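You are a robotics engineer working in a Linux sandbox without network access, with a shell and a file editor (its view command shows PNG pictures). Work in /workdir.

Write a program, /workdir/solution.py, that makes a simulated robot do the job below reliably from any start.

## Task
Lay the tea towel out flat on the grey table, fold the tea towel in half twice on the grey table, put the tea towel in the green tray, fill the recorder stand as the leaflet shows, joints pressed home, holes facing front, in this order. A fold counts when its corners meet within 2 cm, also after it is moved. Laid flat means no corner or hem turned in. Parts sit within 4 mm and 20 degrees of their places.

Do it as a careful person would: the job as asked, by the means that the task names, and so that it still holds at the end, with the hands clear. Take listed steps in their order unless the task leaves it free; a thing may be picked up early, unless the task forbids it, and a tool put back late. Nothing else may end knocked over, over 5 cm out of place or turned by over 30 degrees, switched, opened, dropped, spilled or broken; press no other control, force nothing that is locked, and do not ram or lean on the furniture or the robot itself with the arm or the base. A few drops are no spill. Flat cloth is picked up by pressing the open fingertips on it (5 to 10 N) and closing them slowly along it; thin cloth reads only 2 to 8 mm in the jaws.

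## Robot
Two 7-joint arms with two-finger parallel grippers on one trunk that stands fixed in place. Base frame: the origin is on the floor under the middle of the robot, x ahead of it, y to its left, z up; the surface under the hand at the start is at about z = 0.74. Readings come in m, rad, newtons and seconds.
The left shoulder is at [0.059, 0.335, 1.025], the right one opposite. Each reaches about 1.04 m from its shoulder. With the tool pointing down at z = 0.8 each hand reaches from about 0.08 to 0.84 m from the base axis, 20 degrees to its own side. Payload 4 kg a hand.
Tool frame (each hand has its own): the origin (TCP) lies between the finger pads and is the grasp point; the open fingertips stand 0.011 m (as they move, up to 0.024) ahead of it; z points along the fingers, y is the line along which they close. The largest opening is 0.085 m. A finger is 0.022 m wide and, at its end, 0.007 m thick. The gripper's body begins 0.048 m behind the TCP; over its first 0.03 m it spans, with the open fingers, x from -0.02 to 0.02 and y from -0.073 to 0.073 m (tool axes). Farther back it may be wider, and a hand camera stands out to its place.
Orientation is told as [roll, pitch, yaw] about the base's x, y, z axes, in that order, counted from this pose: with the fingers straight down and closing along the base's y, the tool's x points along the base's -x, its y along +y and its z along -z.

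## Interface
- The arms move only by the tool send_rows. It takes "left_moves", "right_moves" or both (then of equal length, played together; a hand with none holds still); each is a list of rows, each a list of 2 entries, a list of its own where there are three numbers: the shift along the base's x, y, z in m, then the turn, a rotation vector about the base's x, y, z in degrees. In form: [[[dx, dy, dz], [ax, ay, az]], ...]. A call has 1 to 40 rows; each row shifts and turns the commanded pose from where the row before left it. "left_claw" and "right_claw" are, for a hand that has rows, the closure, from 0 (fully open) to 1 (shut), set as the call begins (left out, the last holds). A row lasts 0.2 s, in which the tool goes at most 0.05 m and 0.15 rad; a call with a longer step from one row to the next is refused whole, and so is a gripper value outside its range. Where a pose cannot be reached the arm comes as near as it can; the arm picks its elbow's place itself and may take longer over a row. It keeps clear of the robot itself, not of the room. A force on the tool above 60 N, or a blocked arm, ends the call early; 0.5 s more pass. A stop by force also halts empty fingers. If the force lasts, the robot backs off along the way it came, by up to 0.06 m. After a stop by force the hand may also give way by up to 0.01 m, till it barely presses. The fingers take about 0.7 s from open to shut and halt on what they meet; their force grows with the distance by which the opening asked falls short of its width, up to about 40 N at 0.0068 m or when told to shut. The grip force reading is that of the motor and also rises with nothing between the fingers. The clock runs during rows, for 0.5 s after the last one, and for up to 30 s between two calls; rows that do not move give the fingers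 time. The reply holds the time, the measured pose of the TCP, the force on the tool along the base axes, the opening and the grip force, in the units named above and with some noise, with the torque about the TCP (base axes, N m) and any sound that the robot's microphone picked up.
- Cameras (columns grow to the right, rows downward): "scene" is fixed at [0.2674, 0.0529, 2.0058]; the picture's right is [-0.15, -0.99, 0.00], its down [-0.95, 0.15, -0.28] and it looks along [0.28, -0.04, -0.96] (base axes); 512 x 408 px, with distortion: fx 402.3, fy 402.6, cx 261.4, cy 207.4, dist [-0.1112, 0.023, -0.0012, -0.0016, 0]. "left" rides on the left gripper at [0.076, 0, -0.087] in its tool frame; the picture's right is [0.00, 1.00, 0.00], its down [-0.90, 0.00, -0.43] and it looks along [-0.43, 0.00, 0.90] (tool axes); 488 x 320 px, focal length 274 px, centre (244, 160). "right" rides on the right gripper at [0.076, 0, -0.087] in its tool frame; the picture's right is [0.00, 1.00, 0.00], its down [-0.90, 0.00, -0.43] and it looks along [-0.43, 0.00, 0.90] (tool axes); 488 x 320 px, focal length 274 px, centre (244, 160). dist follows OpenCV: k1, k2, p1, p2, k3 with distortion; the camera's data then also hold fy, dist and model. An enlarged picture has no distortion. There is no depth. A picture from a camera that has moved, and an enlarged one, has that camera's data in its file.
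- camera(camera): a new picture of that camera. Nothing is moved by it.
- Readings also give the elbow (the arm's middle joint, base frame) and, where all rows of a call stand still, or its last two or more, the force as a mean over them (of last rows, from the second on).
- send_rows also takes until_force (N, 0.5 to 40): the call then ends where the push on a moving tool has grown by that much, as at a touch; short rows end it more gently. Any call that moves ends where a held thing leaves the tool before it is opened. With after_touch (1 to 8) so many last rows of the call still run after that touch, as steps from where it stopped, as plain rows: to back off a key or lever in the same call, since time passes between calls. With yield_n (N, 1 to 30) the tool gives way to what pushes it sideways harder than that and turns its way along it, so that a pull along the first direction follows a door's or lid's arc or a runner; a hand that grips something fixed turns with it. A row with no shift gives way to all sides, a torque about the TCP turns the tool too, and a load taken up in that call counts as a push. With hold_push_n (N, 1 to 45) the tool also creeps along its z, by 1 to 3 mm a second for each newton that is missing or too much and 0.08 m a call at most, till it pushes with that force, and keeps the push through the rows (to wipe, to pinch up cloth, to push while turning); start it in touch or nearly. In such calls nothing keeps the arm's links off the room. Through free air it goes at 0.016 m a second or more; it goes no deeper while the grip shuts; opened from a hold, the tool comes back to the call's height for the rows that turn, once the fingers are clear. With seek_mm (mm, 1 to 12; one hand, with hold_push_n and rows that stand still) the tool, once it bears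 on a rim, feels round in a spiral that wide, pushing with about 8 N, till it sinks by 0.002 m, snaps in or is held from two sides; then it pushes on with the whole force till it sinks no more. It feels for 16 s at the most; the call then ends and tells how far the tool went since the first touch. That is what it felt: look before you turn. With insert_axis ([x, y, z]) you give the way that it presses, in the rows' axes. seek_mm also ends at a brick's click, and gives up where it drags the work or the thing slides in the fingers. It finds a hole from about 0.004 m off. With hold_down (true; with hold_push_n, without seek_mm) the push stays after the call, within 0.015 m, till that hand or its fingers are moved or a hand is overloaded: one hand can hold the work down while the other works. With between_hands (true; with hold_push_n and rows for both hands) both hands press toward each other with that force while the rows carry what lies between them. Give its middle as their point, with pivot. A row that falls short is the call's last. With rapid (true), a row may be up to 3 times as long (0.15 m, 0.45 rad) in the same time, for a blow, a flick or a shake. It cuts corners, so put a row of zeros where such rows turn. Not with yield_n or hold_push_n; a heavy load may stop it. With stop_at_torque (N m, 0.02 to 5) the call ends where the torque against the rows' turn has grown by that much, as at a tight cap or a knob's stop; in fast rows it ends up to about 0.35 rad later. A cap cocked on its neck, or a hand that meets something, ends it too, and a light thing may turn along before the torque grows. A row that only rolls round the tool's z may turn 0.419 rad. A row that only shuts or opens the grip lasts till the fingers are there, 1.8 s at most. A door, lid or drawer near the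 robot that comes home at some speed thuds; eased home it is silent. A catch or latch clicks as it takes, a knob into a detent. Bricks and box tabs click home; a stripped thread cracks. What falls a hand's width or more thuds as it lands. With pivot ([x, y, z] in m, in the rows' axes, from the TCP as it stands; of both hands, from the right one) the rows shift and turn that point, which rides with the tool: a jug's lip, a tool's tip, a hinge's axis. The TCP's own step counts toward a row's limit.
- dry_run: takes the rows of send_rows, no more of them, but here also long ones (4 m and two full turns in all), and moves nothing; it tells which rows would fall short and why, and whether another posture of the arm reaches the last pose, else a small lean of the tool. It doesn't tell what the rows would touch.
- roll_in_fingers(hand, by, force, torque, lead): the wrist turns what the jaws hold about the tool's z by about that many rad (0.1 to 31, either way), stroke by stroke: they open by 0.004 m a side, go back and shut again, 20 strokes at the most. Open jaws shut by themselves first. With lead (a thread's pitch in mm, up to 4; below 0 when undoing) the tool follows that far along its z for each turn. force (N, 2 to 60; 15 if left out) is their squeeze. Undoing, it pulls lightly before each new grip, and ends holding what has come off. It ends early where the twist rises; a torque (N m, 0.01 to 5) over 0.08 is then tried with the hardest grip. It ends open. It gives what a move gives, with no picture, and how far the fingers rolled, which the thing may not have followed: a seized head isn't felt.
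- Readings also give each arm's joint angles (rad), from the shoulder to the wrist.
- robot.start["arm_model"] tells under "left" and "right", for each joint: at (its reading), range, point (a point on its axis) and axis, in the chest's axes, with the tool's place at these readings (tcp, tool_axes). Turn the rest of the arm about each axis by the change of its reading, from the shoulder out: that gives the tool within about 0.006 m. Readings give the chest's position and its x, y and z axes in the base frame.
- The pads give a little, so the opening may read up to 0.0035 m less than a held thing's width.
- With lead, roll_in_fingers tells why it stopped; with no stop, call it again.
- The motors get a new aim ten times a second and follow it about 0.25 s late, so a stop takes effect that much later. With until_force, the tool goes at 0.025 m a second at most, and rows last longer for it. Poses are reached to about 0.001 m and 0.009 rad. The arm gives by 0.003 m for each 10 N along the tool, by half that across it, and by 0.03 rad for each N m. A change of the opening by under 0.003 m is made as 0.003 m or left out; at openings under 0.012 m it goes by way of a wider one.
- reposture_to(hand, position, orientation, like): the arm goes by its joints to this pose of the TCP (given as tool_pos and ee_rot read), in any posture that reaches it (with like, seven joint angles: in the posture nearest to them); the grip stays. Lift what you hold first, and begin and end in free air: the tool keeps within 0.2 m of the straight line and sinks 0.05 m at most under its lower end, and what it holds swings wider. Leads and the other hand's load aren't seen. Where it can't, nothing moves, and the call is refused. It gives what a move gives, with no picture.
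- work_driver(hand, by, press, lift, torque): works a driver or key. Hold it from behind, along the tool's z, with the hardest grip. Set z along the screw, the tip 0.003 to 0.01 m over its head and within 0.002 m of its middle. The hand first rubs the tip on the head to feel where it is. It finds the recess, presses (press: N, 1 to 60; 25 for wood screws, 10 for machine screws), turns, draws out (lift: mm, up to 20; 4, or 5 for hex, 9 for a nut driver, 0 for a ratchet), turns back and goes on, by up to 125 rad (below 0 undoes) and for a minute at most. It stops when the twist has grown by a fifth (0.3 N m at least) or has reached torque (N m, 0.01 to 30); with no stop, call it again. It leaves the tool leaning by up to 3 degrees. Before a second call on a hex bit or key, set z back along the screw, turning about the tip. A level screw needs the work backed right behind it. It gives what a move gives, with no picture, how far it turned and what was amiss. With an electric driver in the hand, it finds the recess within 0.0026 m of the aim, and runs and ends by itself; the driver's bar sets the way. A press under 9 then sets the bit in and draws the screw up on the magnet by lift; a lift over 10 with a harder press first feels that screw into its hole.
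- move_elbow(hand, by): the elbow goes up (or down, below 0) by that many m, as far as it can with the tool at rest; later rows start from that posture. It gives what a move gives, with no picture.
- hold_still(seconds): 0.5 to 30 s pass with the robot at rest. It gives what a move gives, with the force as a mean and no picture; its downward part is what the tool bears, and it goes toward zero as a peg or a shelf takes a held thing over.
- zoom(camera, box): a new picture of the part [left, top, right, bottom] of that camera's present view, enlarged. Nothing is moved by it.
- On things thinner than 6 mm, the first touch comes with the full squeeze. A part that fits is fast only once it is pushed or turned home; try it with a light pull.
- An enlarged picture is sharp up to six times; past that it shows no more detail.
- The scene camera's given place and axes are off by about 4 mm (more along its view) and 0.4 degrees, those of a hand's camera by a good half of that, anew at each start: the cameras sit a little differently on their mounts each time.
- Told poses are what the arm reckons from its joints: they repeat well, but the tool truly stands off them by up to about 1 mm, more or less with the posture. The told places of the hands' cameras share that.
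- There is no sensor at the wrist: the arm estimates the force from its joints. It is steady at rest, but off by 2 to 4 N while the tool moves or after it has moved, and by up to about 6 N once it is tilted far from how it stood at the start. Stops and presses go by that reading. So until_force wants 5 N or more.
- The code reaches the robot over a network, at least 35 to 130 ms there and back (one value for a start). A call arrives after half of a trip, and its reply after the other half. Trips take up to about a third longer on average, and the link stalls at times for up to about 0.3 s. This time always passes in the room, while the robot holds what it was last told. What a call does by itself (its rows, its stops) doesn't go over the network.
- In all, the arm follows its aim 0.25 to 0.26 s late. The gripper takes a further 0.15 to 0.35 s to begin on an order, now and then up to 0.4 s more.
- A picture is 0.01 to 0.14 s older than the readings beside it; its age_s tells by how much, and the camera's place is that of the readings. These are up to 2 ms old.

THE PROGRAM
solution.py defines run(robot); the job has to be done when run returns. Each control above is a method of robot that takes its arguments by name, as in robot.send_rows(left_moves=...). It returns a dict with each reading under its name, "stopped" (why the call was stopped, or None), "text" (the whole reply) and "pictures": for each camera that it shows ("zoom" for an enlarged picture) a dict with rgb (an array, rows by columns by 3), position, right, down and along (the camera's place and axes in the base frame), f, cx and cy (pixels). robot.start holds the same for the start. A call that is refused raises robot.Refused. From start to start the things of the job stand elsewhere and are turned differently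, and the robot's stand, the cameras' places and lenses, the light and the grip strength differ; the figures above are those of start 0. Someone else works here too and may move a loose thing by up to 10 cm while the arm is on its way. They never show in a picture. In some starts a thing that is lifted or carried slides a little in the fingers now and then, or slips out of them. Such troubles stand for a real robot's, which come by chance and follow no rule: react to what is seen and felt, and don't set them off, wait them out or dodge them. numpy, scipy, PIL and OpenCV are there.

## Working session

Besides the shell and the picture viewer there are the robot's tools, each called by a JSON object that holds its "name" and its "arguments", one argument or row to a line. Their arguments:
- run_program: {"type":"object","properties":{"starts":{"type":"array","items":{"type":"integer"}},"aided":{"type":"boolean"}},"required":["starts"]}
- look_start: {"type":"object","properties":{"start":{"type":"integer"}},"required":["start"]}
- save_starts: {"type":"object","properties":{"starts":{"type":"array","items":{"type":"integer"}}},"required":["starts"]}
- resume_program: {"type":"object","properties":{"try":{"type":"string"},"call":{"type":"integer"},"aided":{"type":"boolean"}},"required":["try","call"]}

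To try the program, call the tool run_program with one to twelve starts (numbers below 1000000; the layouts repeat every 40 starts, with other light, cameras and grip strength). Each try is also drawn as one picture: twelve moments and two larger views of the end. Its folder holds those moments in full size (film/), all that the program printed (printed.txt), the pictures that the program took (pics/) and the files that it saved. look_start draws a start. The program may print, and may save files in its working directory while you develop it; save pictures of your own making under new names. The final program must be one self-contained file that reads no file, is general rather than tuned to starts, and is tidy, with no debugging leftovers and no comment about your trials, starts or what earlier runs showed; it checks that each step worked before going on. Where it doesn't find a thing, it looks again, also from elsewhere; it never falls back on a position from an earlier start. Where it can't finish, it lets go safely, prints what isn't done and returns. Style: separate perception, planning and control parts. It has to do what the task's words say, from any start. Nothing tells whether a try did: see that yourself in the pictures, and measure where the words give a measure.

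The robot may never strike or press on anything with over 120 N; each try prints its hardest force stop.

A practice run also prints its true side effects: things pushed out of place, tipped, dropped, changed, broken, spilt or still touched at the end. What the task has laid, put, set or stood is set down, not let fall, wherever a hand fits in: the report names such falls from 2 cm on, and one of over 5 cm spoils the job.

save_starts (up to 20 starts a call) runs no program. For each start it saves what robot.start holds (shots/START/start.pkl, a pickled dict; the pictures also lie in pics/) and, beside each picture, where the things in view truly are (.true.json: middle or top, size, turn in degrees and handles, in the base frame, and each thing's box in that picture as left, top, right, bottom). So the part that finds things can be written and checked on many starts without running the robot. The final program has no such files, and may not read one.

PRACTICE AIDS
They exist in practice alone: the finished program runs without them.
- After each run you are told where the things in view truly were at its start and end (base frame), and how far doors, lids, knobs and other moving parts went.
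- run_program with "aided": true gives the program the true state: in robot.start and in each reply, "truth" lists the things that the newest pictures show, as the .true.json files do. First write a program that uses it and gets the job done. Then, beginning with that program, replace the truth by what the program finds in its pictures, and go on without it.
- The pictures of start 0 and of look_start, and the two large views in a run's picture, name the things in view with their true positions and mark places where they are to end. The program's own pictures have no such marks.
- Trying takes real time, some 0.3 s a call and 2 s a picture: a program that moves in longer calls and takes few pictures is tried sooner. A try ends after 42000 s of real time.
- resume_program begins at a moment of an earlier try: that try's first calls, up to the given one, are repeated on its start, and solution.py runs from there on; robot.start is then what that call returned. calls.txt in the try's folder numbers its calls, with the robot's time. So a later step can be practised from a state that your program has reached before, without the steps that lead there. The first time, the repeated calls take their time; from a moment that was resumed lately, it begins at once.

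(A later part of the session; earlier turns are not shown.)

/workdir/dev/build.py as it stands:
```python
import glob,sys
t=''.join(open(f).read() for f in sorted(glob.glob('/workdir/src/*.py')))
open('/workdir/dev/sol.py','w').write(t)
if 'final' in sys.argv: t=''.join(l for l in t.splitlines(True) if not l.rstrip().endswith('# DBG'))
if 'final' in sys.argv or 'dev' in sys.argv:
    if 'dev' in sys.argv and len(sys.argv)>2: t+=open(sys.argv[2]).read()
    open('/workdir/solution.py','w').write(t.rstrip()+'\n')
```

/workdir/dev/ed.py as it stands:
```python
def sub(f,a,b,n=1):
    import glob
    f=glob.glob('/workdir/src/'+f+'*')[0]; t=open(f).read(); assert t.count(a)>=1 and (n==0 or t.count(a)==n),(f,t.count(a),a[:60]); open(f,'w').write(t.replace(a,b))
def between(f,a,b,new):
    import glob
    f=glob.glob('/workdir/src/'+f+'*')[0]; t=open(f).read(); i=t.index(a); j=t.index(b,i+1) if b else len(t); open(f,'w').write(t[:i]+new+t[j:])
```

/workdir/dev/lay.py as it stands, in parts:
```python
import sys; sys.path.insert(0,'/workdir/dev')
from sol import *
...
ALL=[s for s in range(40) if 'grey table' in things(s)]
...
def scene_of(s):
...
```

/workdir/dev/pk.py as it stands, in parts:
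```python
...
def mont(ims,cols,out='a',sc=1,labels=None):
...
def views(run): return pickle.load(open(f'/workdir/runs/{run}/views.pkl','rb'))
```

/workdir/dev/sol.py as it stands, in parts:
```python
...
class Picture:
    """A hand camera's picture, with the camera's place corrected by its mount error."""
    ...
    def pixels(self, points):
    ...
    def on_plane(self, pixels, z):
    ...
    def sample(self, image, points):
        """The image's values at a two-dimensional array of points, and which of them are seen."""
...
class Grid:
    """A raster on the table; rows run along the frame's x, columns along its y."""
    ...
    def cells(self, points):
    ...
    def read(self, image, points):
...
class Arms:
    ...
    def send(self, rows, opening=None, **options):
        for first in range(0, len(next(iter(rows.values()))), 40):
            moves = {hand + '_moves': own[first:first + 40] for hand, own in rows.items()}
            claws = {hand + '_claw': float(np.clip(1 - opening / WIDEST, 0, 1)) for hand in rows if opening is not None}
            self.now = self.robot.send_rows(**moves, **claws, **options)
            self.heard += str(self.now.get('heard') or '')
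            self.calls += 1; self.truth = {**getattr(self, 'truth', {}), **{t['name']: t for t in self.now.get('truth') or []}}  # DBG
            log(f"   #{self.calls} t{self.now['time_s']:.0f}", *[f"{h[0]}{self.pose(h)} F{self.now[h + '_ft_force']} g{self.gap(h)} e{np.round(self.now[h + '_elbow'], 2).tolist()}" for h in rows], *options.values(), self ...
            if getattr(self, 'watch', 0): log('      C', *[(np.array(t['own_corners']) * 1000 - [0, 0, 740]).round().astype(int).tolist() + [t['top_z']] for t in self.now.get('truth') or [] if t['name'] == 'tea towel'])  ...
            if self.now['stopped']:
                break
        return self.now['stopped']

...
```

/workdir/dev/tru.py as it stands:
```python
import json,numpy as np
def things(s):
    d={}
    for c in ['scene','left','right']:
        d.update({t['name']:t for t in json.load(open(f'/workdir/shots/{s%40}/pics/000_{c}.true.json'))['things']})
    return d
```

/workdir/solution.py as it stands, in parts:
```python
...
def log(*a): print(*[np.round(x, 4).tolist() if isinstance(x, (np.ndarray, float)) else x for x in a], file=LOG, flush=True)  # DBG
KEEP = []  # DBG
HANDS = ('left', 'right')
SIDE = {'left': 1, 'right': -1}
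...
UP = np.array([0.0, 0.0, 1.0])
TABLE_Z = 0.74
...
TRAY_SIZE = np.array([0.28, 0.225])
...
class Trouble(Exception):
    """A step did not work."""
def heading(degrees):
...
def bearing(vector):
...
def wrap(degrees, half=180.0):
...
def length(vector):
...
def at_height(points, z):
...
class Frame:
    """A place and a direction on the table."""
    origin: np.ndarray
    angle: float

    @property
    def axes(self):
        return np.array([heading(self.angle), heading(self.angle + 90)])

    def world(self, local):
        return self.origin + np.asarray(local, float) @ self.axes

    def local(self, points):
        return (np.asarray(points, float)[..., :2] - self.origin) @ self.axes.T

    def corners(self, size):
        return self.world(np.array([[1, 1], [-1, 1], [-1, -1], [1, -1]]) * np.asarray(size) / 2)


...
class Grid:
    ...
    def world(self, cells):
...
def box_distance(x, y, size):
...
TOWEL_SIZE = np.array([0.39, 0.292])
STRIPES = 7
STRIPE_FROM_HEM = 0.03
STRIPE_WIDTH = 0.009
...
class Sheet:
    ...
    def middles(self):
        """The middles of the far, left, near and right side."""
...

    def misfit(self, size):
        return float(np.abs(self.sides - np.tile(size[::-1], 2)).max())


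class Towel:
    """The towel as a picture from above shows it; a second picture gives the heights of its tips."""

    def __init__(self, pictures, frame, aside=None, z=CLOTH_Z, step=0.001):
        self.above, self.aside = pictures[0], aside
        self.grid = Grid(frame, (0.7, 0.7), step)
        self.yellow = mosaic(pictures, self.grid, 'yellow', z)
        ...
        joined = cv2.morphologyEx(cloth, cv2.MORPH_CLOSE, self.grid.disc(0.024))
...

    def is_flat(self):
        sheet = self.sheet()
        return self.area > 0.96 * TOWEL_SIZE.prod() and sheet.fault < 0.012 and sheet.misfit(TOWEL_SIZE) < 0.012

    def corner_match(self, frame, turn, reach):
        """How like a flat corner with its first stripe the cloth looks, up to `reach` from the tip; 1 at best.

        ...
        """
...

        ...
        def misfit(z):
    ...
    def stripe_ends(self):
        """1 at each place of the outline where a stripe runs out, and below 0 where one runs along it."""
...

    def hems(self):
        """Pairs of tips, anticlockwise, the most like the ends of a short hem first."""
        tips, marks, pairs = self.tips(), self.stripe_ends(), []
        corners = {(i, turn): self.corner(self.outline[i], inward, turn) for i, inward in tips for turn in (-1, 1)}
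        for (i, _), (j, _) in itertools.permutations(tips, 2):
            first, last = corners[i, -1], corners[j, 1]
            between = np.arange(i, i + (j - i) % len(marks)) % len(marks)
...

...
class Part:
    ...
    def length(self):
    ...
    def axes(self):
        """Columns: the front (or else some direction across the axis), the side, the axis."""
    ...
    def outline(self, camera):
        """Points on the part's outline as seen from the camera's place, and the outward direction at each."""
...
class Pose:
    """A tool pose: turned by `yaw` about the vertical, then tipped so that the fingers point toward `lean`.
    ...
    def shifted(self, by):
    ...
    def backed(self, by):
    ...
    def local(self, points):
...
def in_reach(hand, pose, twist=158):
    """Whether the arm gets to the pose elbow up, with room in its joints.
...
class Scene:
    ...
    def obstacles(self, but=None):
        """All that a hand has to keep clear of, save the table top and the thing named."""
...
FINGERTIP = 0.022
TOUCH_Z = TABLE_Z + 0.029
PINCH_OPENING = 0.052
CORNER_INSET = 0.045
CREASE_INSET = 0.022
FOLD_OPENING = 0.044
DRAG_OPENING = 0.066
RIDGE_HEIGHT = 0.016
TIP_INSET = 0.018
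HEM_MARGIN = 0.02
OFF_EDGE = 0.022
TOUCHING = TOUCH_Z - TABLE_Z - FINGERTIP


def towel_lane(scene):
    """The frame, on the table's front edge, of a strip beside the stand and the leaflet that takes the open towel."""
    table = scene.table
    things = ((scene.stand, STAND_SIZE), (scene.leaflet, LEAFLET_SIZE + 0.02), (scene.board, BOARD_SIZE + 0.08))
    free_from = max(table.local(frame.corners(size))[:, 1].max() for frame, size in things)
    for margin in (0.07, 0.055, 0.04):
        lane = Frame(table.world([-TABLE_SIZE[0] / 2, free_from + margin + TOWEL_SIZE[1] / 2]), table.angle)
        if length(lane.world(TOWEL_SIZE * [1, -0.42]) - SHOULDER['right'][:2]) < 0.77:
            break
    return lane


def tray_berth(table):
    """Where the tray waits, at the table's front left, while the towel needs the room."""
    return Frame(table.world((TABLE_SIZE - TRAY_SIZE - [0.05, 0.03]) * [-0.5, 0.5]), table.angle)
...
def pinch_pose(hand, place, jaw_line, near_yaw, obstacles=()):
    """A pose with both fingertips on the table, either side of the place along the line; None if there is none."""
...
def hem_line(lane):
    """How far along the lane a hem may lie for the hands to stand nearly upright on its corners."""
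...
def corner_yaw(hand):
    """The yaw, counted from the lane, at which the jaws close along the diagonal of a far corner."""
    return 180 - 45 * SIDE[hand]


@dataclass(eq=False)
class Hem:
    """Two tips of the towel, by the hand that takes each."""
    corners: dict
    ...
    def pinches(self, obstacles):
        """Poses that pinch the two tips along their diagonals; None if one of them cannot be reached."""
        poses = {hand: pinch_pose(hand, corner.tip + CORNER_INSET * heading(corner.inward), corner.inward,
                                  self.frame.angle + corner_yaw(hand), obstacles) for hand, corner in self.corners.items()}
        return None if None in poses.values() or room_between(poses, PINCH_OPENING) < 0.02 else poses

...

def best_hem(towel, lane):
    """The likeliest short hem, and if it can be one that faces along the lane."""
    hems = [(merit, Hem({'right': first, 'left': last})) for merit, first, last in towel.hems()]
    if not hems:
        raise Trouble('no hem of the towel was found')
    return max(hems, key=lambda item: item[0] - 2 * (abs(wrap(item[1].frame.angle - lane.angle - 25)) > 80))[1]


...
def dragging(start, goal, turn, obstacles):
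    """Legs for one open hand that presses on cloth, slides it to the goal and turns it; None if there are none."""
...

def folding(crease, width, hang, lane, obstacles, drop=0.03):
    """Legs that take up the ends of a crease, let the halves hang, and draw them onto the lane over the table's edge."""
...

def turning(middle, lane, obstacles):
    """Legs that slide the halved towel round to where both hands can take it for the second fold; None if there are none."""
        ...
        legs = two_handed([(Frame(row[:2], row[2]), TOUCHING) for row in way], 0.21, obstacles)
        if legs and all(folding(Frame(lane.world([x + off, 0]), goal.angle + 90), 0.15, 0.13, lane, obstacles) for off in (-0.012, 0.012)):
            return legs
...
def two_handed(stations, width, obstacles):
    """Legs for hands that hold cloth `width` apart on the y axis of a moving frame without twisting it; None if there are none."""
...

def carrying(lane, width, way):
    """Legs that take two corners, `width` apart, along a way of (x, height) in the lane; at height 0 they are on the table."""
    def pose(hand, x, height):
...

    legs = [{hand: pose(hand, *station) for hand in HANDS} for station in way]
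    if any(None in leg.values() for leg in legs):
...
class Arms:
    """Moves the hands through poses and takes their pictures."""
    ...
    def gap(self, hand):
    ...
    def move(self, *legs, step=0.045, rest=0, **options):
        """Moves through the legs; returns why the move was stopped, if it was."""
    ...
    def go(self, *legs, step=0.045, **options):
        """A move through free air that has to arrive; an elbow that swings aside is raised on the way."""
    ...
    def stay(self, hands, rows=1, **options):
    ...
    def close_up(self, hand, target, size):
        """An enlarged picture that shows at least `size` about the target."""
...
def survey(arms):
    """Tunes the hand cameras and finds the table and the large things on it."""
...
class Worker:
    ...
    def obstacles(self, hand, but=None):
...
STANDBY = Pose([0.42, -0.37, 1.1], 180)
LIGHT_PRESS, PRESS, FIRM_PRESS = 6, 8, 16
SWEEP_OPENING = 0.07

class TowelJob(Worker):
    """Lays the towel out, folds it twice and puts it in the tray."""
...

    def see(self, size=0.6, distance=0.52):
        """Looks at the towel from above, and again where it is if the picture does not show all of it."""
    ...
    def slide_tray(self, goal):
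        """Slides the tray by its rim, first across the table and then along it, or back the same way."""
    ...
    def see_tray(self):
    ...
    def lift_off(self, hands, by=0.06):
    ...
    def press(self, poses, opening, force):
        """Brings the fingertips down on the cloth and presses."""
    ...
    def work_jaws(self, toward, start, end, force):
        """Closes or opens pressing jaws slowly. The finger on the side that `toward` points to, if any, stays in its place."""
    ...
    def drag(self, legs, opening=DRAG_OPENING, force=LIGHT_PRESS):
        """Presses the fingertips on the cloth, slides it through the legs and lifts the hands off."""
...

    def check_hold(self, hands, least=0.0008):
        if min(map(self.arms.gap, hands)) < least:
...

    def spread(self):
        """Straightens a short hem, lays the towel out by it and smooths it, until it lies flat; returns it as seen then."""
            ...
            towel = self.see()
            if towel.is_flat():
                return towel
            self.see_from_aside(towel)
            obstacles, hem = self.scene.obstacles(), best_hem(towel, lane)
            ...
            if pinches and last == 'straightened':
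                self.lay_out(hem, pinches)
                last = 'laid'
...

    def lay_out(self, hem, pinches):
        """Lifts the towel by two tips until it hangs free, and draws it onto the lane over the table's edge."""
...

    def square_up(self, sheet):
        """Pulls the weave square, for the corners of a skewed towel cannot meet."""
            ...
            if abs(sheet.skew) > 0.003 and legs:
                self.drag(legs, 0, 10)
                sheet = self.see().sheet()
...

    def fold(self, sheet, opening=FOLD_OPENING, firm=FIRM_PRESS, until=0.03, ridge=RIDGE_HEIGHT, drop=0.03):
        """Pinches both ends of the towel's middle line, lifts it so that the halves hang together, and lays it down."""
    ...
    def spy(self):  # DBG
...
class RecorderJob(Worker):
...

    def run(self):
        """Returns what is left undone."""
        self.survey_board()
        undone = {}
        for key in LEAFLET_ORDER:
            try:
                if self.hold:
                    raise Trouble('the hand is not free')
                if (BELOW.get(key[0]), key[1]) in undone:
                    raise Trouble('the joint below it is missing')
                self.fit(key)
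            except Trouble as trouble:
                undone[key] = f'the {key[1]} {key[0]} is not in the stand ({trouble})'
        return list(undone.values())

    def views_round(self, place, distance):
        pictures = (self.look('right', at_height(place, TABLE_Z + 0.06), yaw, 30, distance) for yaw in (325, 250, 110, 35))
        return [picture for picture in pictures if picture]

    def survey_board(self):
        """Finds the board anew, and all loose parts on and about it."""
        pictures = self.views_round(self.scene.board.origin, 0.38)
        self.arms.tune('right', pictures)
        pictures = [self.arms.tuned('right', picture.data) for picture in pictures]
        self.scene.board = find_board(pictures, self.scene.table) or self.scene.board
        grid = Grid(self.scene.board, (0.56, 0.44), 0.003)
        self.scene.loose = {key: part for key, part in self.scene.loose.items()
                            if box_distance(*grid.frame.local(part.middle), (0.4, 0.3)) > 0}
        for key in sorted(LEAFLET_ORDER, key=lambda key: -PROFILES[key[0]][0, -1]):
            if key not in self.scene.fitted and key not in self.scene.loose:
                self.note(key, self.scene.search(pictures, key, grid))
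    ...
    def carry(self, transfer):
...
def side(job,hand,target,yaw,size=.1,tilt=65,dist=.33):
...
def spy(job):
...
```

```bash
cd /workdir && python - <<'E'
import sys; sys.path.insert(0,'dev')
from ed import *
sub('60',"FOLD_OPENING = 0.044\n","")
sub('60',"RIDGE_HEIGHT = 0.016\n","")
sub('60','''TOUCHING = TOUCH_Z - TABLE_Z - FINGERTIP
''','''TOUCHING = TOUCH_Z - TABLE_Z - FINGERTIP


@dataclass(eq=False)
class Bite:
    """How a crease is pinched up: the jaws' opening and press, the ridge's height and thickness, where it is let go."""
    opening: float
    force: float
    ridge: float
    thinnest: float
    thickest: float
    release_height: float


FIRST_FOLD = Bite(0.044, 16, 0.014, 0.001, 0.0045, 0.03)
SECOND_FOLD = Bite(0.07, 14, 0.028, 0.003, 0.006, 0.04)
''')
between('60','def folding(','def turning(','''def folding(crease, size, bite, lane, obstacles):
    """Legs that take up the ends of a crease, let the halves hang, and draw them onto the lane over the table's edge."""
    hang, inward = size[0] / 2 - bite.ridge, -0.07 * crease.axes[0] * (crease.origin[0] > 0.5)
    across = np.linspace((*(crease.origin + inward), crease.angle), (*lane.world([-OFF_EDGE, 0]), lane.angle), 5)
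    way = [(-OFF_EDGE, max(hang - 0.07, 0.04)), (0.05, 0.04), (max(hang + 0.04, 0.17, 0.49 - lane.origin[0]), bite.release_height)]
    stations = [(crease, TOUCHING), (crease, 0.05), *((Frame(row[:2], row[2]), hang + 0.025) for row in across),
                *((Frame(lane.world([x, 0]), lane.angle), height) for x, height in way)]
    return two_handed(stations, size[1] - 2 * CREASE_INSET, obstacles)


''')
sub('60',"goal.angle + 90), 0.15, 0.13, lane, obstacles) for off in (-0.012, 0.012)):","goal.angle + 90), HALF_SIZE[::-1], SECOND_FOLD, lane, obstacles)\n                        for off in (-0.012, 0.012)):")
sub('60','''def carrying(lane, width, way):
    """Legs that take two corners, `width` apart,''','''def carrying(hands, lane, width, way):
    """Legs that take corners, `width` apart,''')
sub('60',"pose(hand, *station) for hand in HANDS}","pose(hand, *station) for hand in hands}")
sub('60','''    if not hems:
        raise Trouble('no hem of the towel was found')
    return max(hems, key=lambda item: item[0] - 2 * (abs(wrap(item[1].frame.angle - lane.angle - 25)) > 80))[1]
''','''    return max(hems, key=lambda item: item[0] - 2 * (abs(wrap(item[1].frame.angle - lane.angle - 25)) > 80))[1] if hems else None


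def any_corner(towel, lane, obstacles):
    """The most corner-like tip that a hand can pinch, and the pose for that, each by that hand."""
    for corner, hand in itertools.product(sorted(towel.corners().values(), key=lambda corner: -corner.sharp), HANDS):
        pose = corner_pinch(hand, corner, lane.angle, obstacles)
        if pose:
            return {hand: corner}, {hand: pose}
    raise Trouble('no corner of the towel can be reached')
''')
sub('60','''        poses = {hand: pinch_pose(hand, corner.tip + CORNER_INSET * heading(corner.inward), corner.inward,
                                  self.frame.angle + corner_yaw(hand), obstacles) for hand, corner in self.corners.items()}
''','''        poses = {hand: corner_pinch(hand, corner, self.frame.angle, obstacles) for hand, corner in self.corners.items()}
''')
sub('60','''    return 180 - 45 * SIDE[hand]
''','''    return 180 - 45 * SIDE[hand]


def corner_pinch(hand, corner, facing, obstacles):
    return pinch_pose(hand, corner.tip + CORNER_INSET * heading(corner.inward), corner.inward, facing + corner_yaw(hand), obstacles)
''')
sub('30',"STRIPES = 7\n","HALF_SIZE = TOWEL_SIZE * [0.5, 1]\nQUARTER_SIZE = TOWEL_SIZE[::-1] / 2\nSTRIPES = 7\n")
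between('30','    @property\n    def frame(self):\n        far','    @property\n    def sides','''    @property
    def frame(self):
        """The middle, with its y axis through the middles of the left and right side."""
        _, left, _, right = self.middles
        return Frame((left + right) / 2, bearing(left - right) - 90)

    @property
    def size(self):
        far, left, near, right = self.middles
        return np.array([length(far - near), length(left - right)])

''')
between('30','    def misfit(self, size)','\n\nclass Towel','''    def measures(self, size, less, more):
        """Whether it is a clean oblong whose sides fall short of a size, or exceed it, by no more than given."""
        over = np.sort(self.sides) - np.sort(np.tile(size, 2))
        return -less < over.min() and over.max() < more and self.fault < less
''')
between('30','    def is_flat','    def corner_match','''    def is_flat(self):
        return self.area > 0.96 * TOWEL_SIZE.prod() and self.sheet().measures(TOWEL_SIZE, 0.012, 0.012)

''')
sub('30','''    def hems(self):''','''    def corners(self):
        """Each tip taken as either end of a short hem, by its number in the outline and that end."""
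        return {(i, turn): self.corner(self.outline[i], inward, turn) for i, inward in self.tips() for turn in (-1, 1)}

    def hems(self):''')
between('30',"        tips, marks, pairs = self.tips()","            first, last = corners",'''        corners, marks, pairs = self.corners(), self.stripe_ends(), []
        for i, j in itertools.permutations({i for i, _ in corners}, 2):
''')
sub('80',"LIGHT_PRESS, PRESS, FIRM_PRESS = 6, 8, 16\n","LIGHT_PRESS, PRESS, FIRM_PRESS = 6, 8, 11\nEVENLY = dict.fromkeys(HANDS, np.zeros(2))\n")
sub('80','''    def see(self, size''','''    def run(self):
        """Returns what is left undone."""
        home, undone = self.scene.tray, []
        try:
            self.slide_tray(tray_berth(self.scene.table))
            self.fold_into_tray()
        except Trouble as trouble:
            undone.append(f'the towel does not lie folded in the tray ({trouble})')
        try:
            self.let_go()
            self.slide_tray(home)
        except Trouble as trouble:
            undone.append(f'the tray is not back in its place ({trouble})')
        return undone

    def fold_into_tray(self, tries=ATTEMPTS):
        for attempt in range(1, tries + 1):
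            try:
                if attempt > 1:
                    self.let_go()
                    self.shake_out()
                flat = self.square_up(self.spread())
                half = self.turn_half(self.fold(flat, FIRST_FOLD, HALF_SIZE))
                return self.stow(self.fold(half, SECOND_FOLD, QUARTER_SIZE))
            except Trouble as trouble:
                log('TROUBLE', trouble)  # DBG
                if attempt == tries:
                    raise

    def see(self, size''')
sub('80',"tries=ATTEMPTS","tries=4")
between('80','    def check_hold','    def spread','''    def carry(self, legs, step):
        """Takes hanging cloth through the legs; if it slips from one hand, the other still lays it down."""
        try:
            self.arms.go(*legs, step=step)
        except Trouble as trouble:
            log('TROUBLE carrying', trouble)  # DBG
            apart = [sum(length(self.arms.pose(hand).p - pose.p) for hand, pose in leg.items()) for leg in legs]
            self.arms.go(*legs[int(np.argmin(apart)):], step=step)

    def let_go(self):
        """Lowers whatever hangs from the hands onto the lane, opens them and lifts them off."""
        poses = {hand: self.arms.pose(hand) for hand in HANDS if self.arms.gap(hand) < 0.015}
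        if any(self.arms.gap(hand) > 0.0008 and pose.p[2] > TOUCH_Z + 0.06 for hand, pose in poses.items()):
            shift = at_height(self.lane.world([0.25, 0]), TOUCH_Z + 0.03) - np.mean([pose.p for pose in poses.values()], 0)
            self.arms.move({hand: pose.shifted(shift) for hand, pose in poses.items()}, step=0.025)
        self.arms.stay(HANDS, opening=0.04)
        low = [hand for hand in HANDS if self.arms.pose(hand).p[2] < TOUCH_Z + 0.05]
        if low:
            self.lift_off(low)

    def shake_out(self):
        """Lets the towel hang from a single corner, so that its folds fall open, and lays it down."""
        self.lay_out(*any_corner(self.see(), self.lane, self.scene.obstacles('tray')))

''')
sub('80','''            if towel.is_flat():
                return towel
''','''            if towel.is_flat():
                return towel.sheet()
''')
sub('80','''best_hem(towel, lane)
''','''best_hem(towel, lane)
            if hem is None:
                raise Trouble('no hem of the towel was found')
''')
between('80','    def lay_out','    def square_up','''    def lay_out(self, corners, pinches):
        """Lifts the towel by its tips until it hangs free, and draws it onto the lane over the table's edge."""
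        lane, hands = self.lane, list(pinches)
        self.press(pinches, PINCH_OPENING, PRESS)
        self.work_jaws({hand: heading(corners[hand].inward) for hand in hands}, PINCH_OPENING, 0, PRESS)
        self.lift_off(hands, 0.05)
        tips, x = [self.arms.pose(hand).backed(-FINGERTIP).p[:2] for hand in hands], hem_line(lane) - 0.05
        way = [(x - 0.06, 0.22), (x - 0.12, 0.4), (-OFF_EDGE, 0.4), *np.linspace((-OFF_EDGE, 0.27), (x - 0.08, 0.05), 4), (x, 0)]
        legs = carrying(hands, lane, length(tips[0] - tips[-1]), way)
        self.carry(legs[:3], 0.025)
        self.arms.stay(hands, 3)
        self.spy()  # DBG
        self.carry(legs[3:], 0.025)
        self.arms.stay(hands, 3, hold_push_n=LIGHT_PRESS)
        self.work_jaws({hand: -heading(lane.angle + 45 * SIDE[hand]) for hand in hands}, 0, PINCH_OPENING, LIGHT_PRESS)
        self.lift_off(hands)
        self.place = lane.world([x - 0.12, 0])

''')
sub('80',"self.lay_out(hem, pinches)","self.lay_out(hem.corners, pinches)")
sub('80',"self.drag(legs, 0, 10)","self.drag(legs, 0, FIRM_PRESS)")
between('80','    def fold(self','    def spy','''    def fold(self, sheet, bite, size):
        """Lifts the towel's middle line so that the halves hang together, and lays it down; returns it as seen then."""
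        legs = self.take_crease(sheet, bite)
        self.lift_off(HANDS, 0.02)
        self.carry(legs[1:7], 0.02)
        self.arms.stay(HANDS, 3)
        self.carry(legs[7:], 0.015)
        self.arms.stay(HANDS, opening=0.04)
        self.lift_off(HANDS)
        self.place = (legs[-1]['left'].p + legs[-1]['right'].p)[:2] / 2 - (size[0] / 2 - 0.06) * self.lane.axes[0]
        return self.see_folded(size)

    def take_crease(self, sheet, bite):
        """Pinches both ends of the middle line, again if a layer is missing; returns the legs of the fold."""
        for _ in range(3):
            legs = folding(sheet.frame, sheet.size, bite, self.lane, self.scene.obstacles())
            if legs is None:
                raise Trouble('the middle of the towel is out of reach')
            self.press(legs[0], bite.opening, bite.force)
            self.work_jaws(EVENLY, bite.opening, 0.012, bite.force)
            self.lift_off(HANDS, 0.008)  # shutting under the press would pull in more cloth on one side
            self.arms.stay(HANDS, 2, opening=0)
            for hand in HANDS: self.arms.close_up(hand, self.arms.pose(hand).p - .01 * UP, .1)  # DBG
            if all(bite.thinnest < self.arms.gap(hand) < bite.thickest for hand in HANDS):
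                return legs
            self.arms.stay(HANDS, 5, opening=0.01, hold_push_n=FIRM_PRESS)
            self.work_jaws(EVENLY, 0.01, bite.opening + 0.006, FIRM_PRESS)
            self.lift_off(HANDS)
            sheet = self.see().sheet()
        raise Trouble('the middle of the towel could not be pinched')

    def see_folded(self, size):
        """The towel's outline, which is too large for the size if the corners do not meet."""
        sheet = self.see(size.max() + 0.14, 0.48).sheet()
        if not sheet.measures(size, 0.02, 0.015):
            raise Trouble('the corners do not meet')
        return sheet

    def turn_half(self, sheet):
        self.drag(turning(sheet.frame, self.lane, self.scene.obstacles()))
        return self.see(0.5).sheet()

    def stow(self, sheet):
        """Turns the crease toward the tray, gathers it up and draws the towel low over the rim."""
        tray, middle = self.see_tray(), sheet.frame
        self.drag(dragging(middle.origin, tray.world([0, -0.27]), wrap(tray.angle + 90 - middle.angle), self.scene.obstacles()))
        self.gather_crease()
        way = ((-0.19, 0.05), (-0.07, 0.05), (0, 0.047), (0.028, 0.042))
        self.carry([{'left': Pose(at_height(tray.world([0, y]), TABLE_Z + FINGERTIP + height), tray.angle + 180)}
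                    for y, height in way], 0.01)
        self.arms.stay(['left'], opening=0.05)
        self.lift_off(['left'])
        self.place = tray.origin
        corners = self.see_folded(QUARTER_SIZE).corners
        if box_distance(*self.see_tray().local(corners).T, TRAY_SIZE).max() > 0:
            raise Trouble('the towel hangs over the rim')

    def gather_crease(self):
        """One finger holds the layers down while the other sweeps the crease up against it."""
        for _ in range(3):
            sheet = self.see_folded(QUARTER_SIZE)
            crease = Frame(sheet.middles[1], bearing(sheet.corners[0] - sheet.corners[1]) + 90)
            pose = pinch_pose('left', crease.world([0.008 - SWEEP_OPENING / 2, 0]), crease.angle, 180)
            if pose is None:
                break
            self.press({'left': pose}, SWEEP_OPENING, PRESS)
            self.work_jaws({'left': -crease.axes[0]}, SWEEP_OPENING, 0, PRESS)
            if self.arms.gap('left') > 0.004:
                return self.lift_off(['left'], 0.02)
            self.work_jaws({'left': -crease.axes[0]}, 0.008, SWEEP_OPENING, PRESS)
            self.lift_off(['left'])
        raise Trouble('the folded towel could not be pinched')

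''')
E
cat > dev/x3.py <<'E'


def run(robot):
    try:
        arms=Arms(robot); scene,pics=survey(arms)
        pickle.dump((arms.mount,arms.grey,[(f.origin,f.angle) for f in (scene.table,scene.tray,scene.leaflet,scene.stand,scene.board)]),open('state.pkl','wb'))
        job=TowelJob(arms,scene); log('lane',job.lane); TowelJob.fold_into_tray.__defaults__=(1,)
        arms.watch=1; log('NOTE',job.run())
    except Exception:
        import traceback; log(traceback.format_exc())
    finally: pickle.dump(KEEP,open('views.pkl','wb'))
E
cat > dev/t11.py <<'E'
from lay import *
def d(legs): return legs and ' '.join(f"{length(legs[0][h].lean):.0f}/{max(length(l[h].lean) for l in legs):.0f}" for h in legs[0])
for s in ALL:
    sc,T=scene_of(s); sc.tray=tray_berth(sc.table); L=towel_lane(sc); ob=sc.obstacles(); t=time.time(); out=[]
    x=hem_line(L)-.05
    try: out.append(d(carrying(HANDS,L,.21,[(x - 0.06, 0.22), (x - 0.12, 0.4), (-OFF_EDGE, 0.4), *np.linspace((-OFF_EDGE, 0.27), (x - 0.08, 0.05), 4), (x, 0)])))
    except Trouble: out.append(None)
    l=folding(Frame(L.world([.215,0]),L.angle),TOWEL_SIZE,FIRST_FOLD,L,ob); out.append(d(l))
    l=turning(Frame(L.world([max(.221,.49-L.origin[0])-.075,0]),L.angle),L,ob); out.append(d(l)); out.append(l and round(l[-1]['left'].yaw-l[0]['left'].yaw))
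    l=dragging(L.world([max(.17,.49-L.origin[0])-.026,0]),sc.tray.world([0,-.27]),90,ob); out.append(d(l))
    out.append(all(in_reach('left',Pose(at_height(sc.tray.world([0,y]),TABLE_Z+FINGERTIP+.05),sc.tray.angle+180)) for y in (-.2,0,.03)) or None)
    if None in out or time.time()-t>6: print(s,np.round(L.origin,2),round(L.angle),round(x,2),*out,round(time.time()-t),sep='|')
E
python dev/build.py && cd dev && python t11.py; cd ..; python dev/build.py dev dev/x3.py; python -m pyflakes solution.py 2>/dev/null | head; nproc
```

```text
2
```

{"name": "run_program", "arguments": {
  "starts": [1,13,22,30],
  "aided": true
}}

```text
start 1: the program ran to its end; ended at 491 s after 206 calls; force stops 0; side effects: none; picture: runs/070_start1/film.png
truly, at the start (base frame, m): tea towel middle [0.645, -0.029, 0.756], its own corners [[0.527, -0.063, 0.772], [0.603, -0.026, 0.741], [0.762, -0.101, 0.758], [0.63, 0.097, 0.741]], 29% lying open; grey table top [0.724, -0.016, 0.74], turned -88.0 degrees; towel tray top [0.657, 0.32, 0.744], turned -91.0 degrees; recorder stand middle [0.624, -0.255, 0.765], turned -87.0 degrees; cleaning rod middle [0.773, -0.402, 0.855], turned -81.0 degrees; cream foot joint middle [0.571, -0.372, 0.781], turned -81.0 degrees; red foot joint middle [0.518, -0.449, 0.781], turned -81.0 degrees; blue foot joint middle [0.508, -0.382, 0.781], turned -81.0 degrees; cream middle joint middle [0.645, -0.429, 0.835], turned -81.0 degrees; cream head joint middle [0.697, -0.352, 0.811], turned -81.0 degrees; red middle joint middle [0.708, -0.419, 0.835], turned -81.0 degrees; red head joint middle [0.634, -0.362, 0.811], turned -81.0 degrees; blue middle joint middle [0.761, -0.342, 0.835], turned -81.0 degrees; blue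 head joint middle [0.582, -0.439, 0.811], turned -81.0 degrees; drying board middle [0.64, -0.395, 0.759], turned -81.0 degrees; green tray middle [0.657, 0.32, 0.755], turned -91.0 degrees
truly, at the end (base frame, m): tea towel middle [0.529, 0.114, 0.744], its own corners [[0.485, 0.221, 0.741], [0.453, 0.202, 0.745], [0.453, 0.202, 0.743], [0.462, 0.21, 0.741]], 26% lying open; grey table top [0.724, -0.016, 0.74], turned -88.0 degrees; towel tray top [0.657, 0.319, 0.744], turned -91.0 degrees; recorder stand middle [0.624, -0.255, 0.765], turned -87.0 degrees; cleaning rod middle [0.773, -0.402, 0.855], turned -81.0 degrees; cream foot joint middle [0.571, -0.372, 0.781], turned -81.0 degrees; red foot joint middle [0.518, -0.449, 0.781], turned -81.0 degrees; blue foot joint middle [0.508, -0.382, 0.781], turned -81.0 degrees; cream middle joint middle [0.645, -0.429, 0.835], turned -81.0 degrees; cream head joint middle [0.697, -0.352, 0.811], turned -81.0 degrees; red middle joint middle [0.708, -0.419, 0.835], turned -81.0 degrees; red head joint middle [0.634, -0.362, 0.811], turned -81.0 degrees; blue middle joint middle [0.761, -0.342, 0.835], turned -81.0 degrees; blue head joint middle [0.582, -0.439, 0.811], turned -81.0 degrees; green tray middle [0.657, 0.319, 0.755], turned -91.0 degrees; drying board middle [0.64, -0.395, 0.759], turned -81.0 degrees

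start 13: the program ran to its end; ended at 466 s after 194 calls; force stops 0; side effects: none; picture: runs/070_start13/film.png
truly, at the start (base frame, m): tea towel middle [0.543, -0.07, 0.757], its own corners [[0.421, -0.046, 0.741], [0.522, -0.133, 0.742], [0.687, -0.118, 0.741], [0.571, -0.013, 0.741]], 28% lying open; grey table top [0.581, -0.048, 0.74], turned -95.0 degrees; towel tray top [0.511, 0.31, 0.744], turned -69.0 degrees; recorder stand middle [0.461, -0.184, 0.765], turned -77.0 degrees; cleaning rod middle [0.592, -0.437, 0.855], turned -79.0 degrees; cream foot joint middle [0.388, -0.415, 0.781], turned -79.0 degrees; red foot joint middle [0.339, -0.494, 0.781], turned -79.0 degrees; blue foot joint middle [0.326, -0.428, 0.781], turned -79.0 degrees; cream middle joint middle [0.465, -0.469, 0.835], turned -79.0 degrees; cream head joint middle [0.514, -0.389, 0.811], turned -79.0 degrees; red middle joint middle [0.527, -0.456, 0.835], turned -79.0 degrees; red head joint middle [0.451, -0.402, 0.811], turned -79.0 degrees; blue middle joint middle [0.577, -0.377, 0.835], turned -79.0 degrees; blue head joint middle [0.37, -0.474, 0.765], turned -75.0 degrees; drying board middle [0.458, -0.436, 0.759], turned -79.0 degrees; leaflet middle [0.758, -0.391, 0.873], turned -94.0 degrees
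truly, at the end (base frame, m): tea towel middle [0.555, 0.088, 0.754], its own corners [[0.406, 0.029, 0.741], [0.537, -0.033, 0.741], [0.677, 0.023, 0.741], [0.641, 0.187, 0.741]], 41% lying open; grey table top [0.581, -0.048, 0.74], turned -95.0 degrees; towel tray top [0.507, 0.309, 0.744], turned -69.0 degrees; recorder stand middle [0.461, -0.184, 0.765], turned -77.0 degrees; cleaning rod middle [0.592, -0.437, 0.855], turned -79.0 degrees; cream foot joint middle [0.388, -0.415, 0.781], turned -79.0 degrees; red foot joint middle [0.339, -0.494, 0.781], turned -79.0 degrees; blue foot joint middle [0.326, -0.428, 0.781], turned -79.0 degrees; cream middle joint middle [0.465, -0.469, 0.835], turned -79.0 degrees; cream head joint middle [0.514, -0.389, 0.811], turned -79.0 degrees; red middle joint middle [0.527, -0.456, 0.835], turned -79.0 degrees; red head joint middle [0.451, -0.402, 0.811], turned -79.0 degrees; blue middle joint middle [0.577, -0.377, 0.835], turned -79.0 degrees; blue head joint middle [0.37, -0.474, 0.765], turned -75.0 degrees; drying board middle [0.458, -0.436, 0.759], turned -79.0 degrees; green tray middle [0.507, 0.309, 0.755], turned -69.0 degrees

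start 22: the program ran to its end; ended at 355 s after 152 calls; force stops 0; side effects: none; picture: runs/070_start22/film.png
truly, at the start (base frame, m): tea towel middle [0.583, 0.112, 0.76], its own corners [[0.485, 0.049, 0.75], [0.53, 0.103, 0.741], [0.731, 0.067, 0.764], [0.542, 0.217, 0.742]], 27% lying open; grey table top [0.576, 0.053, 0.74], turned -91.0 degrees; towel tray top [0.569, 0.385, 0.744], turned -81.0 degrees; recorder stand middle [0.468, -0.072, 0.765], turned -73.0 degrees; cleaning rod middle [0.563, -0.347, 0.855], turned -94.0 degrees; cream foot joint middle [0.386, -0.254, 0.781], turned 56.0 degrees; red foot joint middle [0.304, -0.336, 0.781], turned -94.0 degrees; blue foot joint middle [0.309, -0.268, 0.781], turned -94.0 degrees; cream middle joint middle [0.432, -0.344, 0.835], turned -94.0 degrees; cream head joint middle [0.5, -0.281, 0.811], turned -94.0 degrees; red middle joint middle [0.496, -0.348, 0.835], turned -94.0 degrees; red head joint middle [0.436, -0.276, 0.811], turned -94.0 degrees; blue middle joint middle [0.564, -0.285, 0.835], turned -94.0 degrees; blue head joint middle [0.383, -0.362, 0.763], turned -50.0 degrees; drying board middle [0.434, -0.31, 0.759], turned -94.0 degrees; leaflet middle [0.77, -0.224, 0.873], turned -85.0 degrees
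truly, at the end (base frame, m): tea towel middle [0.459, 0.242, 0.742], its own corners [[0.528, 0.405, 0.744], [0.291, 0.236, 0.744], [0.283, 0.234, 0.741], [0.526, 0.403, 0.741]], 52% lying open; grey table top [0.576, 0.053, 0.74], turned -91.0 degrees; towel tray top [0.43, 0.532, 0.744], turned -91.0 degrees; recorder stand middle [0.468, -0.072, 0.765], turned -73.0 degrees; cleaning rod middle [0.563, -0.347, 0.855], turned -94.0 degrees; cream foot joint middle [0.386, -0.254, 0.781], turned 56.0 degrees; red foot joint middle [0.304, -0.336, 0.781], turned -94.0 degrees; blue foot joint middle [0.309, -0.268, 0.781], turned -94.0 degrees; cream middle joint middle [0.432, -0.344, 0.835], turned -94.0 degrees; cream head joint middle [0.5, -0.281, 0.811], turned -94.0 degrees; red middle joint middle [0.496, -0.348, 0.835], turned -94.0 degrees; red head joint middle [0.436, -0.276, 0.811], turned -94.0 degrees; blue middle joint middle [0.564, -0.285, 0.835], turned -94.0 degrees; blue head joint middle [0.383, -0.362, 0.763], turned -50.0 degrees; green tray middle [0.43, 0.532, 0.755], turned -91.0 degrees

start 30: the program ran to its end; ended at 515 s after 236 calls; force stops 0; side effects: none; picture: runs/070_start30/film.png
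truly, at the start (base frame, m): tea towel middle [0.7, 0.054, 0.758], its own corners [[0.591, 0.038, 0.754], [0.673, 0.066, 0.741], [0.827, -0.048, 0.745], [0.727, 0.158, 0.741]], 28% lying open; grey table top [0.76, 0.059, 0.74], turned -94.0 degrees; towel tray top [0.769, 0.455, 0.744], turned -104.0 degrees; recorder stand middle [0.587, -0.104, 0.765], turned -91.0 degrees; cleaning rod middle [0.761, -0.324, 0.855], turned -94.0 degrees; cream foot joint middle [0.56, -0.233, 0.781], turned -121.0 degrees; red foot joint middle [0.503, -0.312, 0.781], turned -94.0 degrees; blue foot joint middle [0.508, -0.244, 0.781], turned -94.0 degrees; cream middle joint middle [0.631, -0.321, 0.835], turned -94.0 degrees; cream head joint middle [0.699, -0.257, 0.811], turned -94.0 degrees; red middle joint middle [0.694, -0.325, 0.835], turned -94.0 degrees; red head joint middle [0.635, -0.253, 0.811], turned -94.0 degrees; blue middle joint middle [0.763, -0.262, 0.835], turned -94.0 degrees; blue head joint middle [0.567, -0.316, 0.811], turned -94.0 degrees; drying board middle [0.633, -0.287, 0.759], turned -94.0 degrees
truly, at the end (base frame, m): tea towel middle [0.655, 0.13, 0.742], its own corners [[0.845, -0.025, 0.741], [0.86, 0.263, 0.747], [0.466, 0.288, 0.742], [0.473, 0.016, 0.761]], 100% lying open; grey table top [0.76, 0.059, 0.74], turned -94.0 degrees; towel tray top [0.768, 0.452, 0.744], turned -104.0 degrees; recorder stand middle [0.587, -0.104, 0.765], turned -91.0 degrees; cleaning rod middle [0.761, -0.324, 0.855], turned -94.0 degrees; cream foot joint middle [0.56, -0.233, 0.781], turned -121.0 degrees; red foot joint middle [0.503, -0.312, 0.781], turned -94.0 degrees; blue foot joint middle [0.508, -0.244, 0.781], turned -94.0 degrees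; cream middle joint middle [0.631, -0.321, 0.835], turned -94.0 degrees; cream head joint middle [0.699, -0.257, 0.811], turned -94.0 degrees; red middle joint middle [0.694, -0.325, 0.835], turned -94.0 degrees; red head joint middle [0.635, -0.253, 0.811], turned -94.0 degrees; blue middle joint middle [0.763, -0.262, 0.835], turned -94.0 degrees; blue head joint middle [0.567, -0.316, 0.811], turned -94.0 degrees; green tray middle [0.768, 0.452, 0.755], turned -104.0 degrees; drying board middle [0.633, -0.287, 0.759], turned -94.0 degrees
```

```bash
cd /workdir && python dev/ts.py 070
```

```text
== 070_start1
  #37 gaps [2.8]  A 0.28 open .29 top .794 [192,176,90,238,238,125]
    HEM None .2329 x .2957 31 [(-62,.79,.6,.0),(100,.54,.49,.016)] True True off [3,2]
  #48  A 0.43 [195, 216, 355, 166, 40, 69] open .45 top .791 [364,132,144,292,270,325]
    HEM straightened .2917 x .2851 1 [(237,.81,.79,.0),(123,.54,.4,.012)] True True off [2,2]
  #75 gaps [9.7,6.9],[2.8,2.4],[2.0,2.4],[9.7,9.9]  A 0.76 [284, 293, 294, 309, 10, 39] open .78 top .764 [326,317,287,292,415,447]
    HEM laid .2929 x .2937 1 [(227,.82,.74,.0),(135,.26,.4,.004)] True True off [2,4]
  #86  A 1.01 [291, 394, 294, 389, 4, 5] open 1.0 top .749 [397,392,292,288,494,485]
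  #95  A 1.02 [294, 393, 296, 391, 4, 3] open 1.0 top .748 [397,394,296,294,494,492]
  #104  A 1.02 [295, 393, 294, 389, 4, 5] open 1.0 top .748 [397,391,294,294,495,487]
  #113  A 1.02 [295, 394, 295, 392, 4, 5] open 1.0 top .747 [397,394,295,296,494,494]
  #138 gaps [11.2,11.2],[2.4,2.8]  A 0.51 [296, 195, 296, 194, 4, 1] open .5 top .747 [5,3,294,298,296,296]
  #147  A 0.51 [194, 297, 194, 298, 3, 0] open .52 top .746 [5,3,294,297,296,295]
  #171 gaps [12.5,11.2],[6.4,4.1],[10.8,10.4]  A 0.51 [197, 296, 192, 293, 12, 10] open .51 top .758 [23,4,275,292,272,294]
  #193 gaps [12.7,11.2],[12.0,10.8],[4.3,4.1]  A 0.27 [201, 158, 212, 133, 15, 7] open .28 top .763 [23,2,34,12,35,12]
    TROUBLE the corners do not meet
    NOTE ['the towel does not lie folded in the tray (the corners do not meet)']
  end #205 [[2.8]]
== 070_start13
  #38 gaps [2.8]  A 0.26 [135, 209, 116, 282, 28, 12] open .28 top .804 [153,165,133,156,275,129]
    HEM None .1648 x .382 32 [(-88,.81,.76,.002),(106,.46,.33,.002)] False False off [58,3]
  #48  A 0.33 open .35 top .797 [220,117,144,183,259,171]
    HEM None .1938 x .382 2 [(237,.78,.69,.004),(98,.59,.65,.004)] False True off [60,3]
  #59  A 0.37 open .39 top .797 [242,111,144,206,252,205]
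    HEM straightened .2108 x .3776 1 [(219,.73,.49,.006),(122,.53,.36,.002)] False True off [51,3]
  #70  A 0.38 open .4 top .797 [273,151,145,182,273,242]
    HEM straightened .206 x .3881 6 [(224,.69,.26,.008),(125,.59,.52,.004)] False True off [55,9]
  #81  A 0.39 open .41 top .796 [273,143,145,178,264,243]
    HEM straightened .2116 x .3875 6 [(230,.75,.45,.006),(143,.41,.22,.002)] False True off [58,2]
  #95  A 0.39 open .42 top .796 [274,142,145,180,263,245]
    HEM straightened .2121 x .385 6 [(232,.75,.48,.008),(142,.39,.16,.004)] False True off [56,3]
  #106  A 0.4 open .42 top .796 [274,147,145,180,268,245]
    HEM straightened .211 x .3889 7 [(234,.75,.55,.008),(146,.39,.17,.004)] False True off [58,0]
  #120  A 0.4 open .42 top .796 [275,147,145,180,267,246]
    HEM straightened .2104 x .3884 7 [(233,.76,.56,.008),(147,.36,.09,.004)] False True off [57,1]
  #131  A 0.4 open .43 top .796 [275,148,145,181,269,246]
    HEM straightened .2117 x .3894 8 [(234,.75,.58,.008),(147,.37,.11,.002)] False True off [56,2]
  #145  A 0.4 open .43 top .796 [276,149,145,181,269,247]
    HEM straightened .2114 x .39 8 [(234,.76,.56,.008),(147,.37,.13,.002)] False True off [56,2]
  #156  A 0.4 open .43 top .795 [277,150,145,183,270,250]
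    HEM straightened .2105 x .3895 8 [(234,.77,.57,.008),(148,.33,.07,.004)] False True off [55,1]
  #170  A 0.4 open .43 top .795 [276,150,144,182,269,249]
    HEM straightened .2098 x .3884 8 [(233,.76,.56,.01),(148,.33,.06,.006)] False True off [54,2]
    TROUBLE the towel does not lie flat
    NOTE ['the towel does not lie folded in the tray (the towel does not lie flat)']
  end #193 [[2.8]]
== 070_start22
  #37 gaps [2.7]  A 0.27 open .27 top .798 [177,205,70,242,247,114]
    HEM None .2305 x .3755 54 [(-6,.3,-.06,.0),(134,.39,.27,.008)] True True off [5,7]
  #48  A 0.34 open .36 top .792 [364,132,98,289,219,284]
    HEM straightened .2925 x .3788 4 [(236,.81,.58,.0),(127,.49,.22,.002)] True True off [0,2]
  #77 gaps [9.4,10.5],[2.7,3.5],[10.9,10.5]  A 0.9 [253, 364, 297, 380, 17, 7] open .89 top .768 [367,370,287,270,474,450]
    HEM laid .2706 x .368 -2 [(218,.84,.67,.0),(123,.5,.52,.004)] True True off [1,1]
  #88  A 0.98 [284, 382, 295, 384, 7, 6] open .97 top .751 [388,391,289,286,491,477]
  #97  A 1.0 [288, 389, 295, 386, 6, 5] open .99 top .75 [394,393,291,289,492,485]
  #106  A 1.0 [292, 387, 293, 387, 4, 8] open .98 top .749 [395,392,291,291,496,482]
  #115  A 1.01 [292, 391, 294, 388, 5, 5] open .99 top .749 [396,393,292,293,493,489]
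  #137 gaps [11.7,11.7],[2.3,2.7]  A 0.5 [292, 193, 296, 193, 5, 0] open .51 top .75 [3,9,291,297,299,289]
    SHORT {'right': <[.42,-.37,1.1] y180 l0@0>} ['right hand out of reach,approached as far as the arm can: row 6 (row 6: the arm would meet the other arm; short by .035 m and .0 rad)']
    TROUBLE a hand did not get where it was sent
    SHORT {'right': <[.42,-.37,1.1] y180 l0@0>} ['right hand out of reach,approached as far as the arm can: row 4 (row 4: the arm would meet the other arm; short by .004 m and .0 rad)']
    NOTE ['the towel does not lie folded in the tray (a hand did not get where it was sent)','the tray is not back in its place (a hand did not get where it was sent)']
  end #152 []
== 070_start30
  #36 gaps [2.7]  A 0.27 [147, 139, 172, 263, 31, 27] open .28 top .802 [181,191,87,229,251,106]
    HEM None .2437 x .3189 36 [(-73,.14,-.23,.004),(109,.54,.52,.004)] False True off [33,4]
  #47  A 0.32 open .35 top .801 [225,147,116,248,250,160]
    HEM straightened .2946 x .2745 2 [(237,.69,.42,.002),(108,.43,.39,.004)] True True off [52,3]
  #74 gaps [10.5,9.7],[3.2,2.3],[10.1,10.5]  A 0.71 [260, 301, 286, 291, 20, 70] open .72 top .762 [324,308,289,222,460,341]
    HEM laid .2759 x .2855 0 [(201,.56,.34,.004),(113,.44,.37,.004)] True True off [50,4]
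  #90  A 0.88 [277, 330, 293, 377, 20, 27] open .89 top .762 [344,389,290,226,481,408]
    HEM smoothed .2795 x .4096 0 [(206,.63,.34,.004),(130,.43,.44,.0)] True True off [49,3]
  #101  A 0.71 [250, 291, 300, 309, 31, 57] open .72 top .775 [276,294,293,247,438,339]
    HEM straightened .2717 x .2832 7 [(210,.4,.1,.024),(109,.69,.3,.006)] True True off [70,30]
  #128 gaps [10.5,9.7],[3.2,2.3],[10.1,10.5]  A 0.46 [223, 199, 205, 314, 25, 59] open .45 top .78 [147,290,175,184,331,166]
    HEM laid .2631 x .221 -5 [(222,-.11,-.59,.036),(86,.42,.22,.02)] True True off [111,21]
  #141  A 0.48 open .48 top .775 [145,298,174,219,364,156]
    HEM smoothed .2676 x .3813 16 [(228,.29,-.12,.008),(207,-.57,-.82,.018)] False True off [63,94]
  #151  A 0.51 open .51 top .775 [153,345,176,241,394,158]
    HEM None .282 x .212 104 [(-16,.54,.57,.002),(204,-.09,-.38,.008)] False False off [5,145]
  #163  A 0.44 open .45 top .783 [149,352,180,223,358,152]
    HEM None .1844 x .2773 55 [(272,.54,.58,.002),(213,.83,.33,.002)] False False off [5,3]
  #173  A 0.43 [226, 299, 220, 157, 26, 68] open .45 top .784 [145,313,180,193,326,151]
    HEM None .1842 x .278 8 [(225,.56,.59,.004),(167,.82,.33,.002)] False True off [4,3]
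  #184  A 0.56 [287, 312, 238, 204, 36, 84] open .58 top .781 [198,334,293,197,352,176]
    HEM straightened .2931 x .2804 0 [(223,.58,.62,.002),(124,.8,.72,.004)] True True off [4,5]
  #211 gaps [6.7,9.7],[2.1,2.3],[10.1,10.5]  A 0.72 [285, 277, 292, 284, 4, 8] open .73 top .75 [318,292,285,275,406,420]
    HEM laid .2864 x .2807 0 [(219,.58,.64,.0),(137,.84,.72,.0)] True True off [4,3]
    TROUBLE the towel does not lie flat
    NOTE ['the towel does not lie folded in the tray (the towel does not lie flat)']
  end #235 [[2.7]]
```

```bash
cd /workdir; cat > dev/hv.py <<'E'
"""top views of the towel with true corners: hv.py cols scale RUN:calls ..."""
import sys,re; sys.path.insert(0,'/workdir/dev')
from pk import *
from sol import *
ims=[];labs=[]
for a in sys.argv[3:]:
    run,sel=a.split(':',1); V=views(run); L=open(f'/workdir/runs/{run}/log.txt').read().splitlines(); calls=[]
    for l in L:
        if l.strip().startswith('#'): n=int(l.split()[0][1:])
        if l.startswith('SEE'): calls.append(n+1)
    for c in np.array(calls)[eval(f'np.s_[{sel}]')].reshape(-1):
        v=next(v for v in V if v['call']==c); P=Picture(v,v['mount'],v['grey']); T=v['truth'].get('tea towel')
        if T: C=np.array(T['own_corners']); mid=(C[:,:2].min(0)+C[:,:2].max(0))/4+np.array(T['centre'][:2])/2
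        else: C=[]; mid=P.on_plane(np.array(P.rgb.shape[1::-1])/2,.74)[:2]+[.04,0]
        G=Grid(Frame(mid,180),(.44,.4),.001); im=np.ascontiguousarray(P.sample(P.rgb,at_height(G.points,.745))[0].astype(np.uint8))
        for i,q in enumerate(C):
            r,k=G.cells(P.on_plane(P.pixels(q),.745)).astype(int); cv2.circle(im,(k,r),3,(255,0,0),-1); cv2.putText(im,f'{i}:{1000*q[2]-740:.0f}',(k+5,r-3),0,.45,(0,0,255),1)
        ims.append(im); labs.append(run.split('start')[1]+'#'+str(c))
mont(ims,int(sys.argv[1]),sc=float(sys.argv[2]),labels=labs)
E
python dev/hv.py 5 .85 070_start1:0:3 070_start22:0:2 070_start13:0:4 070_start22:2 070_start30:0:5
```

```text
(1122, 1700, 3)
```

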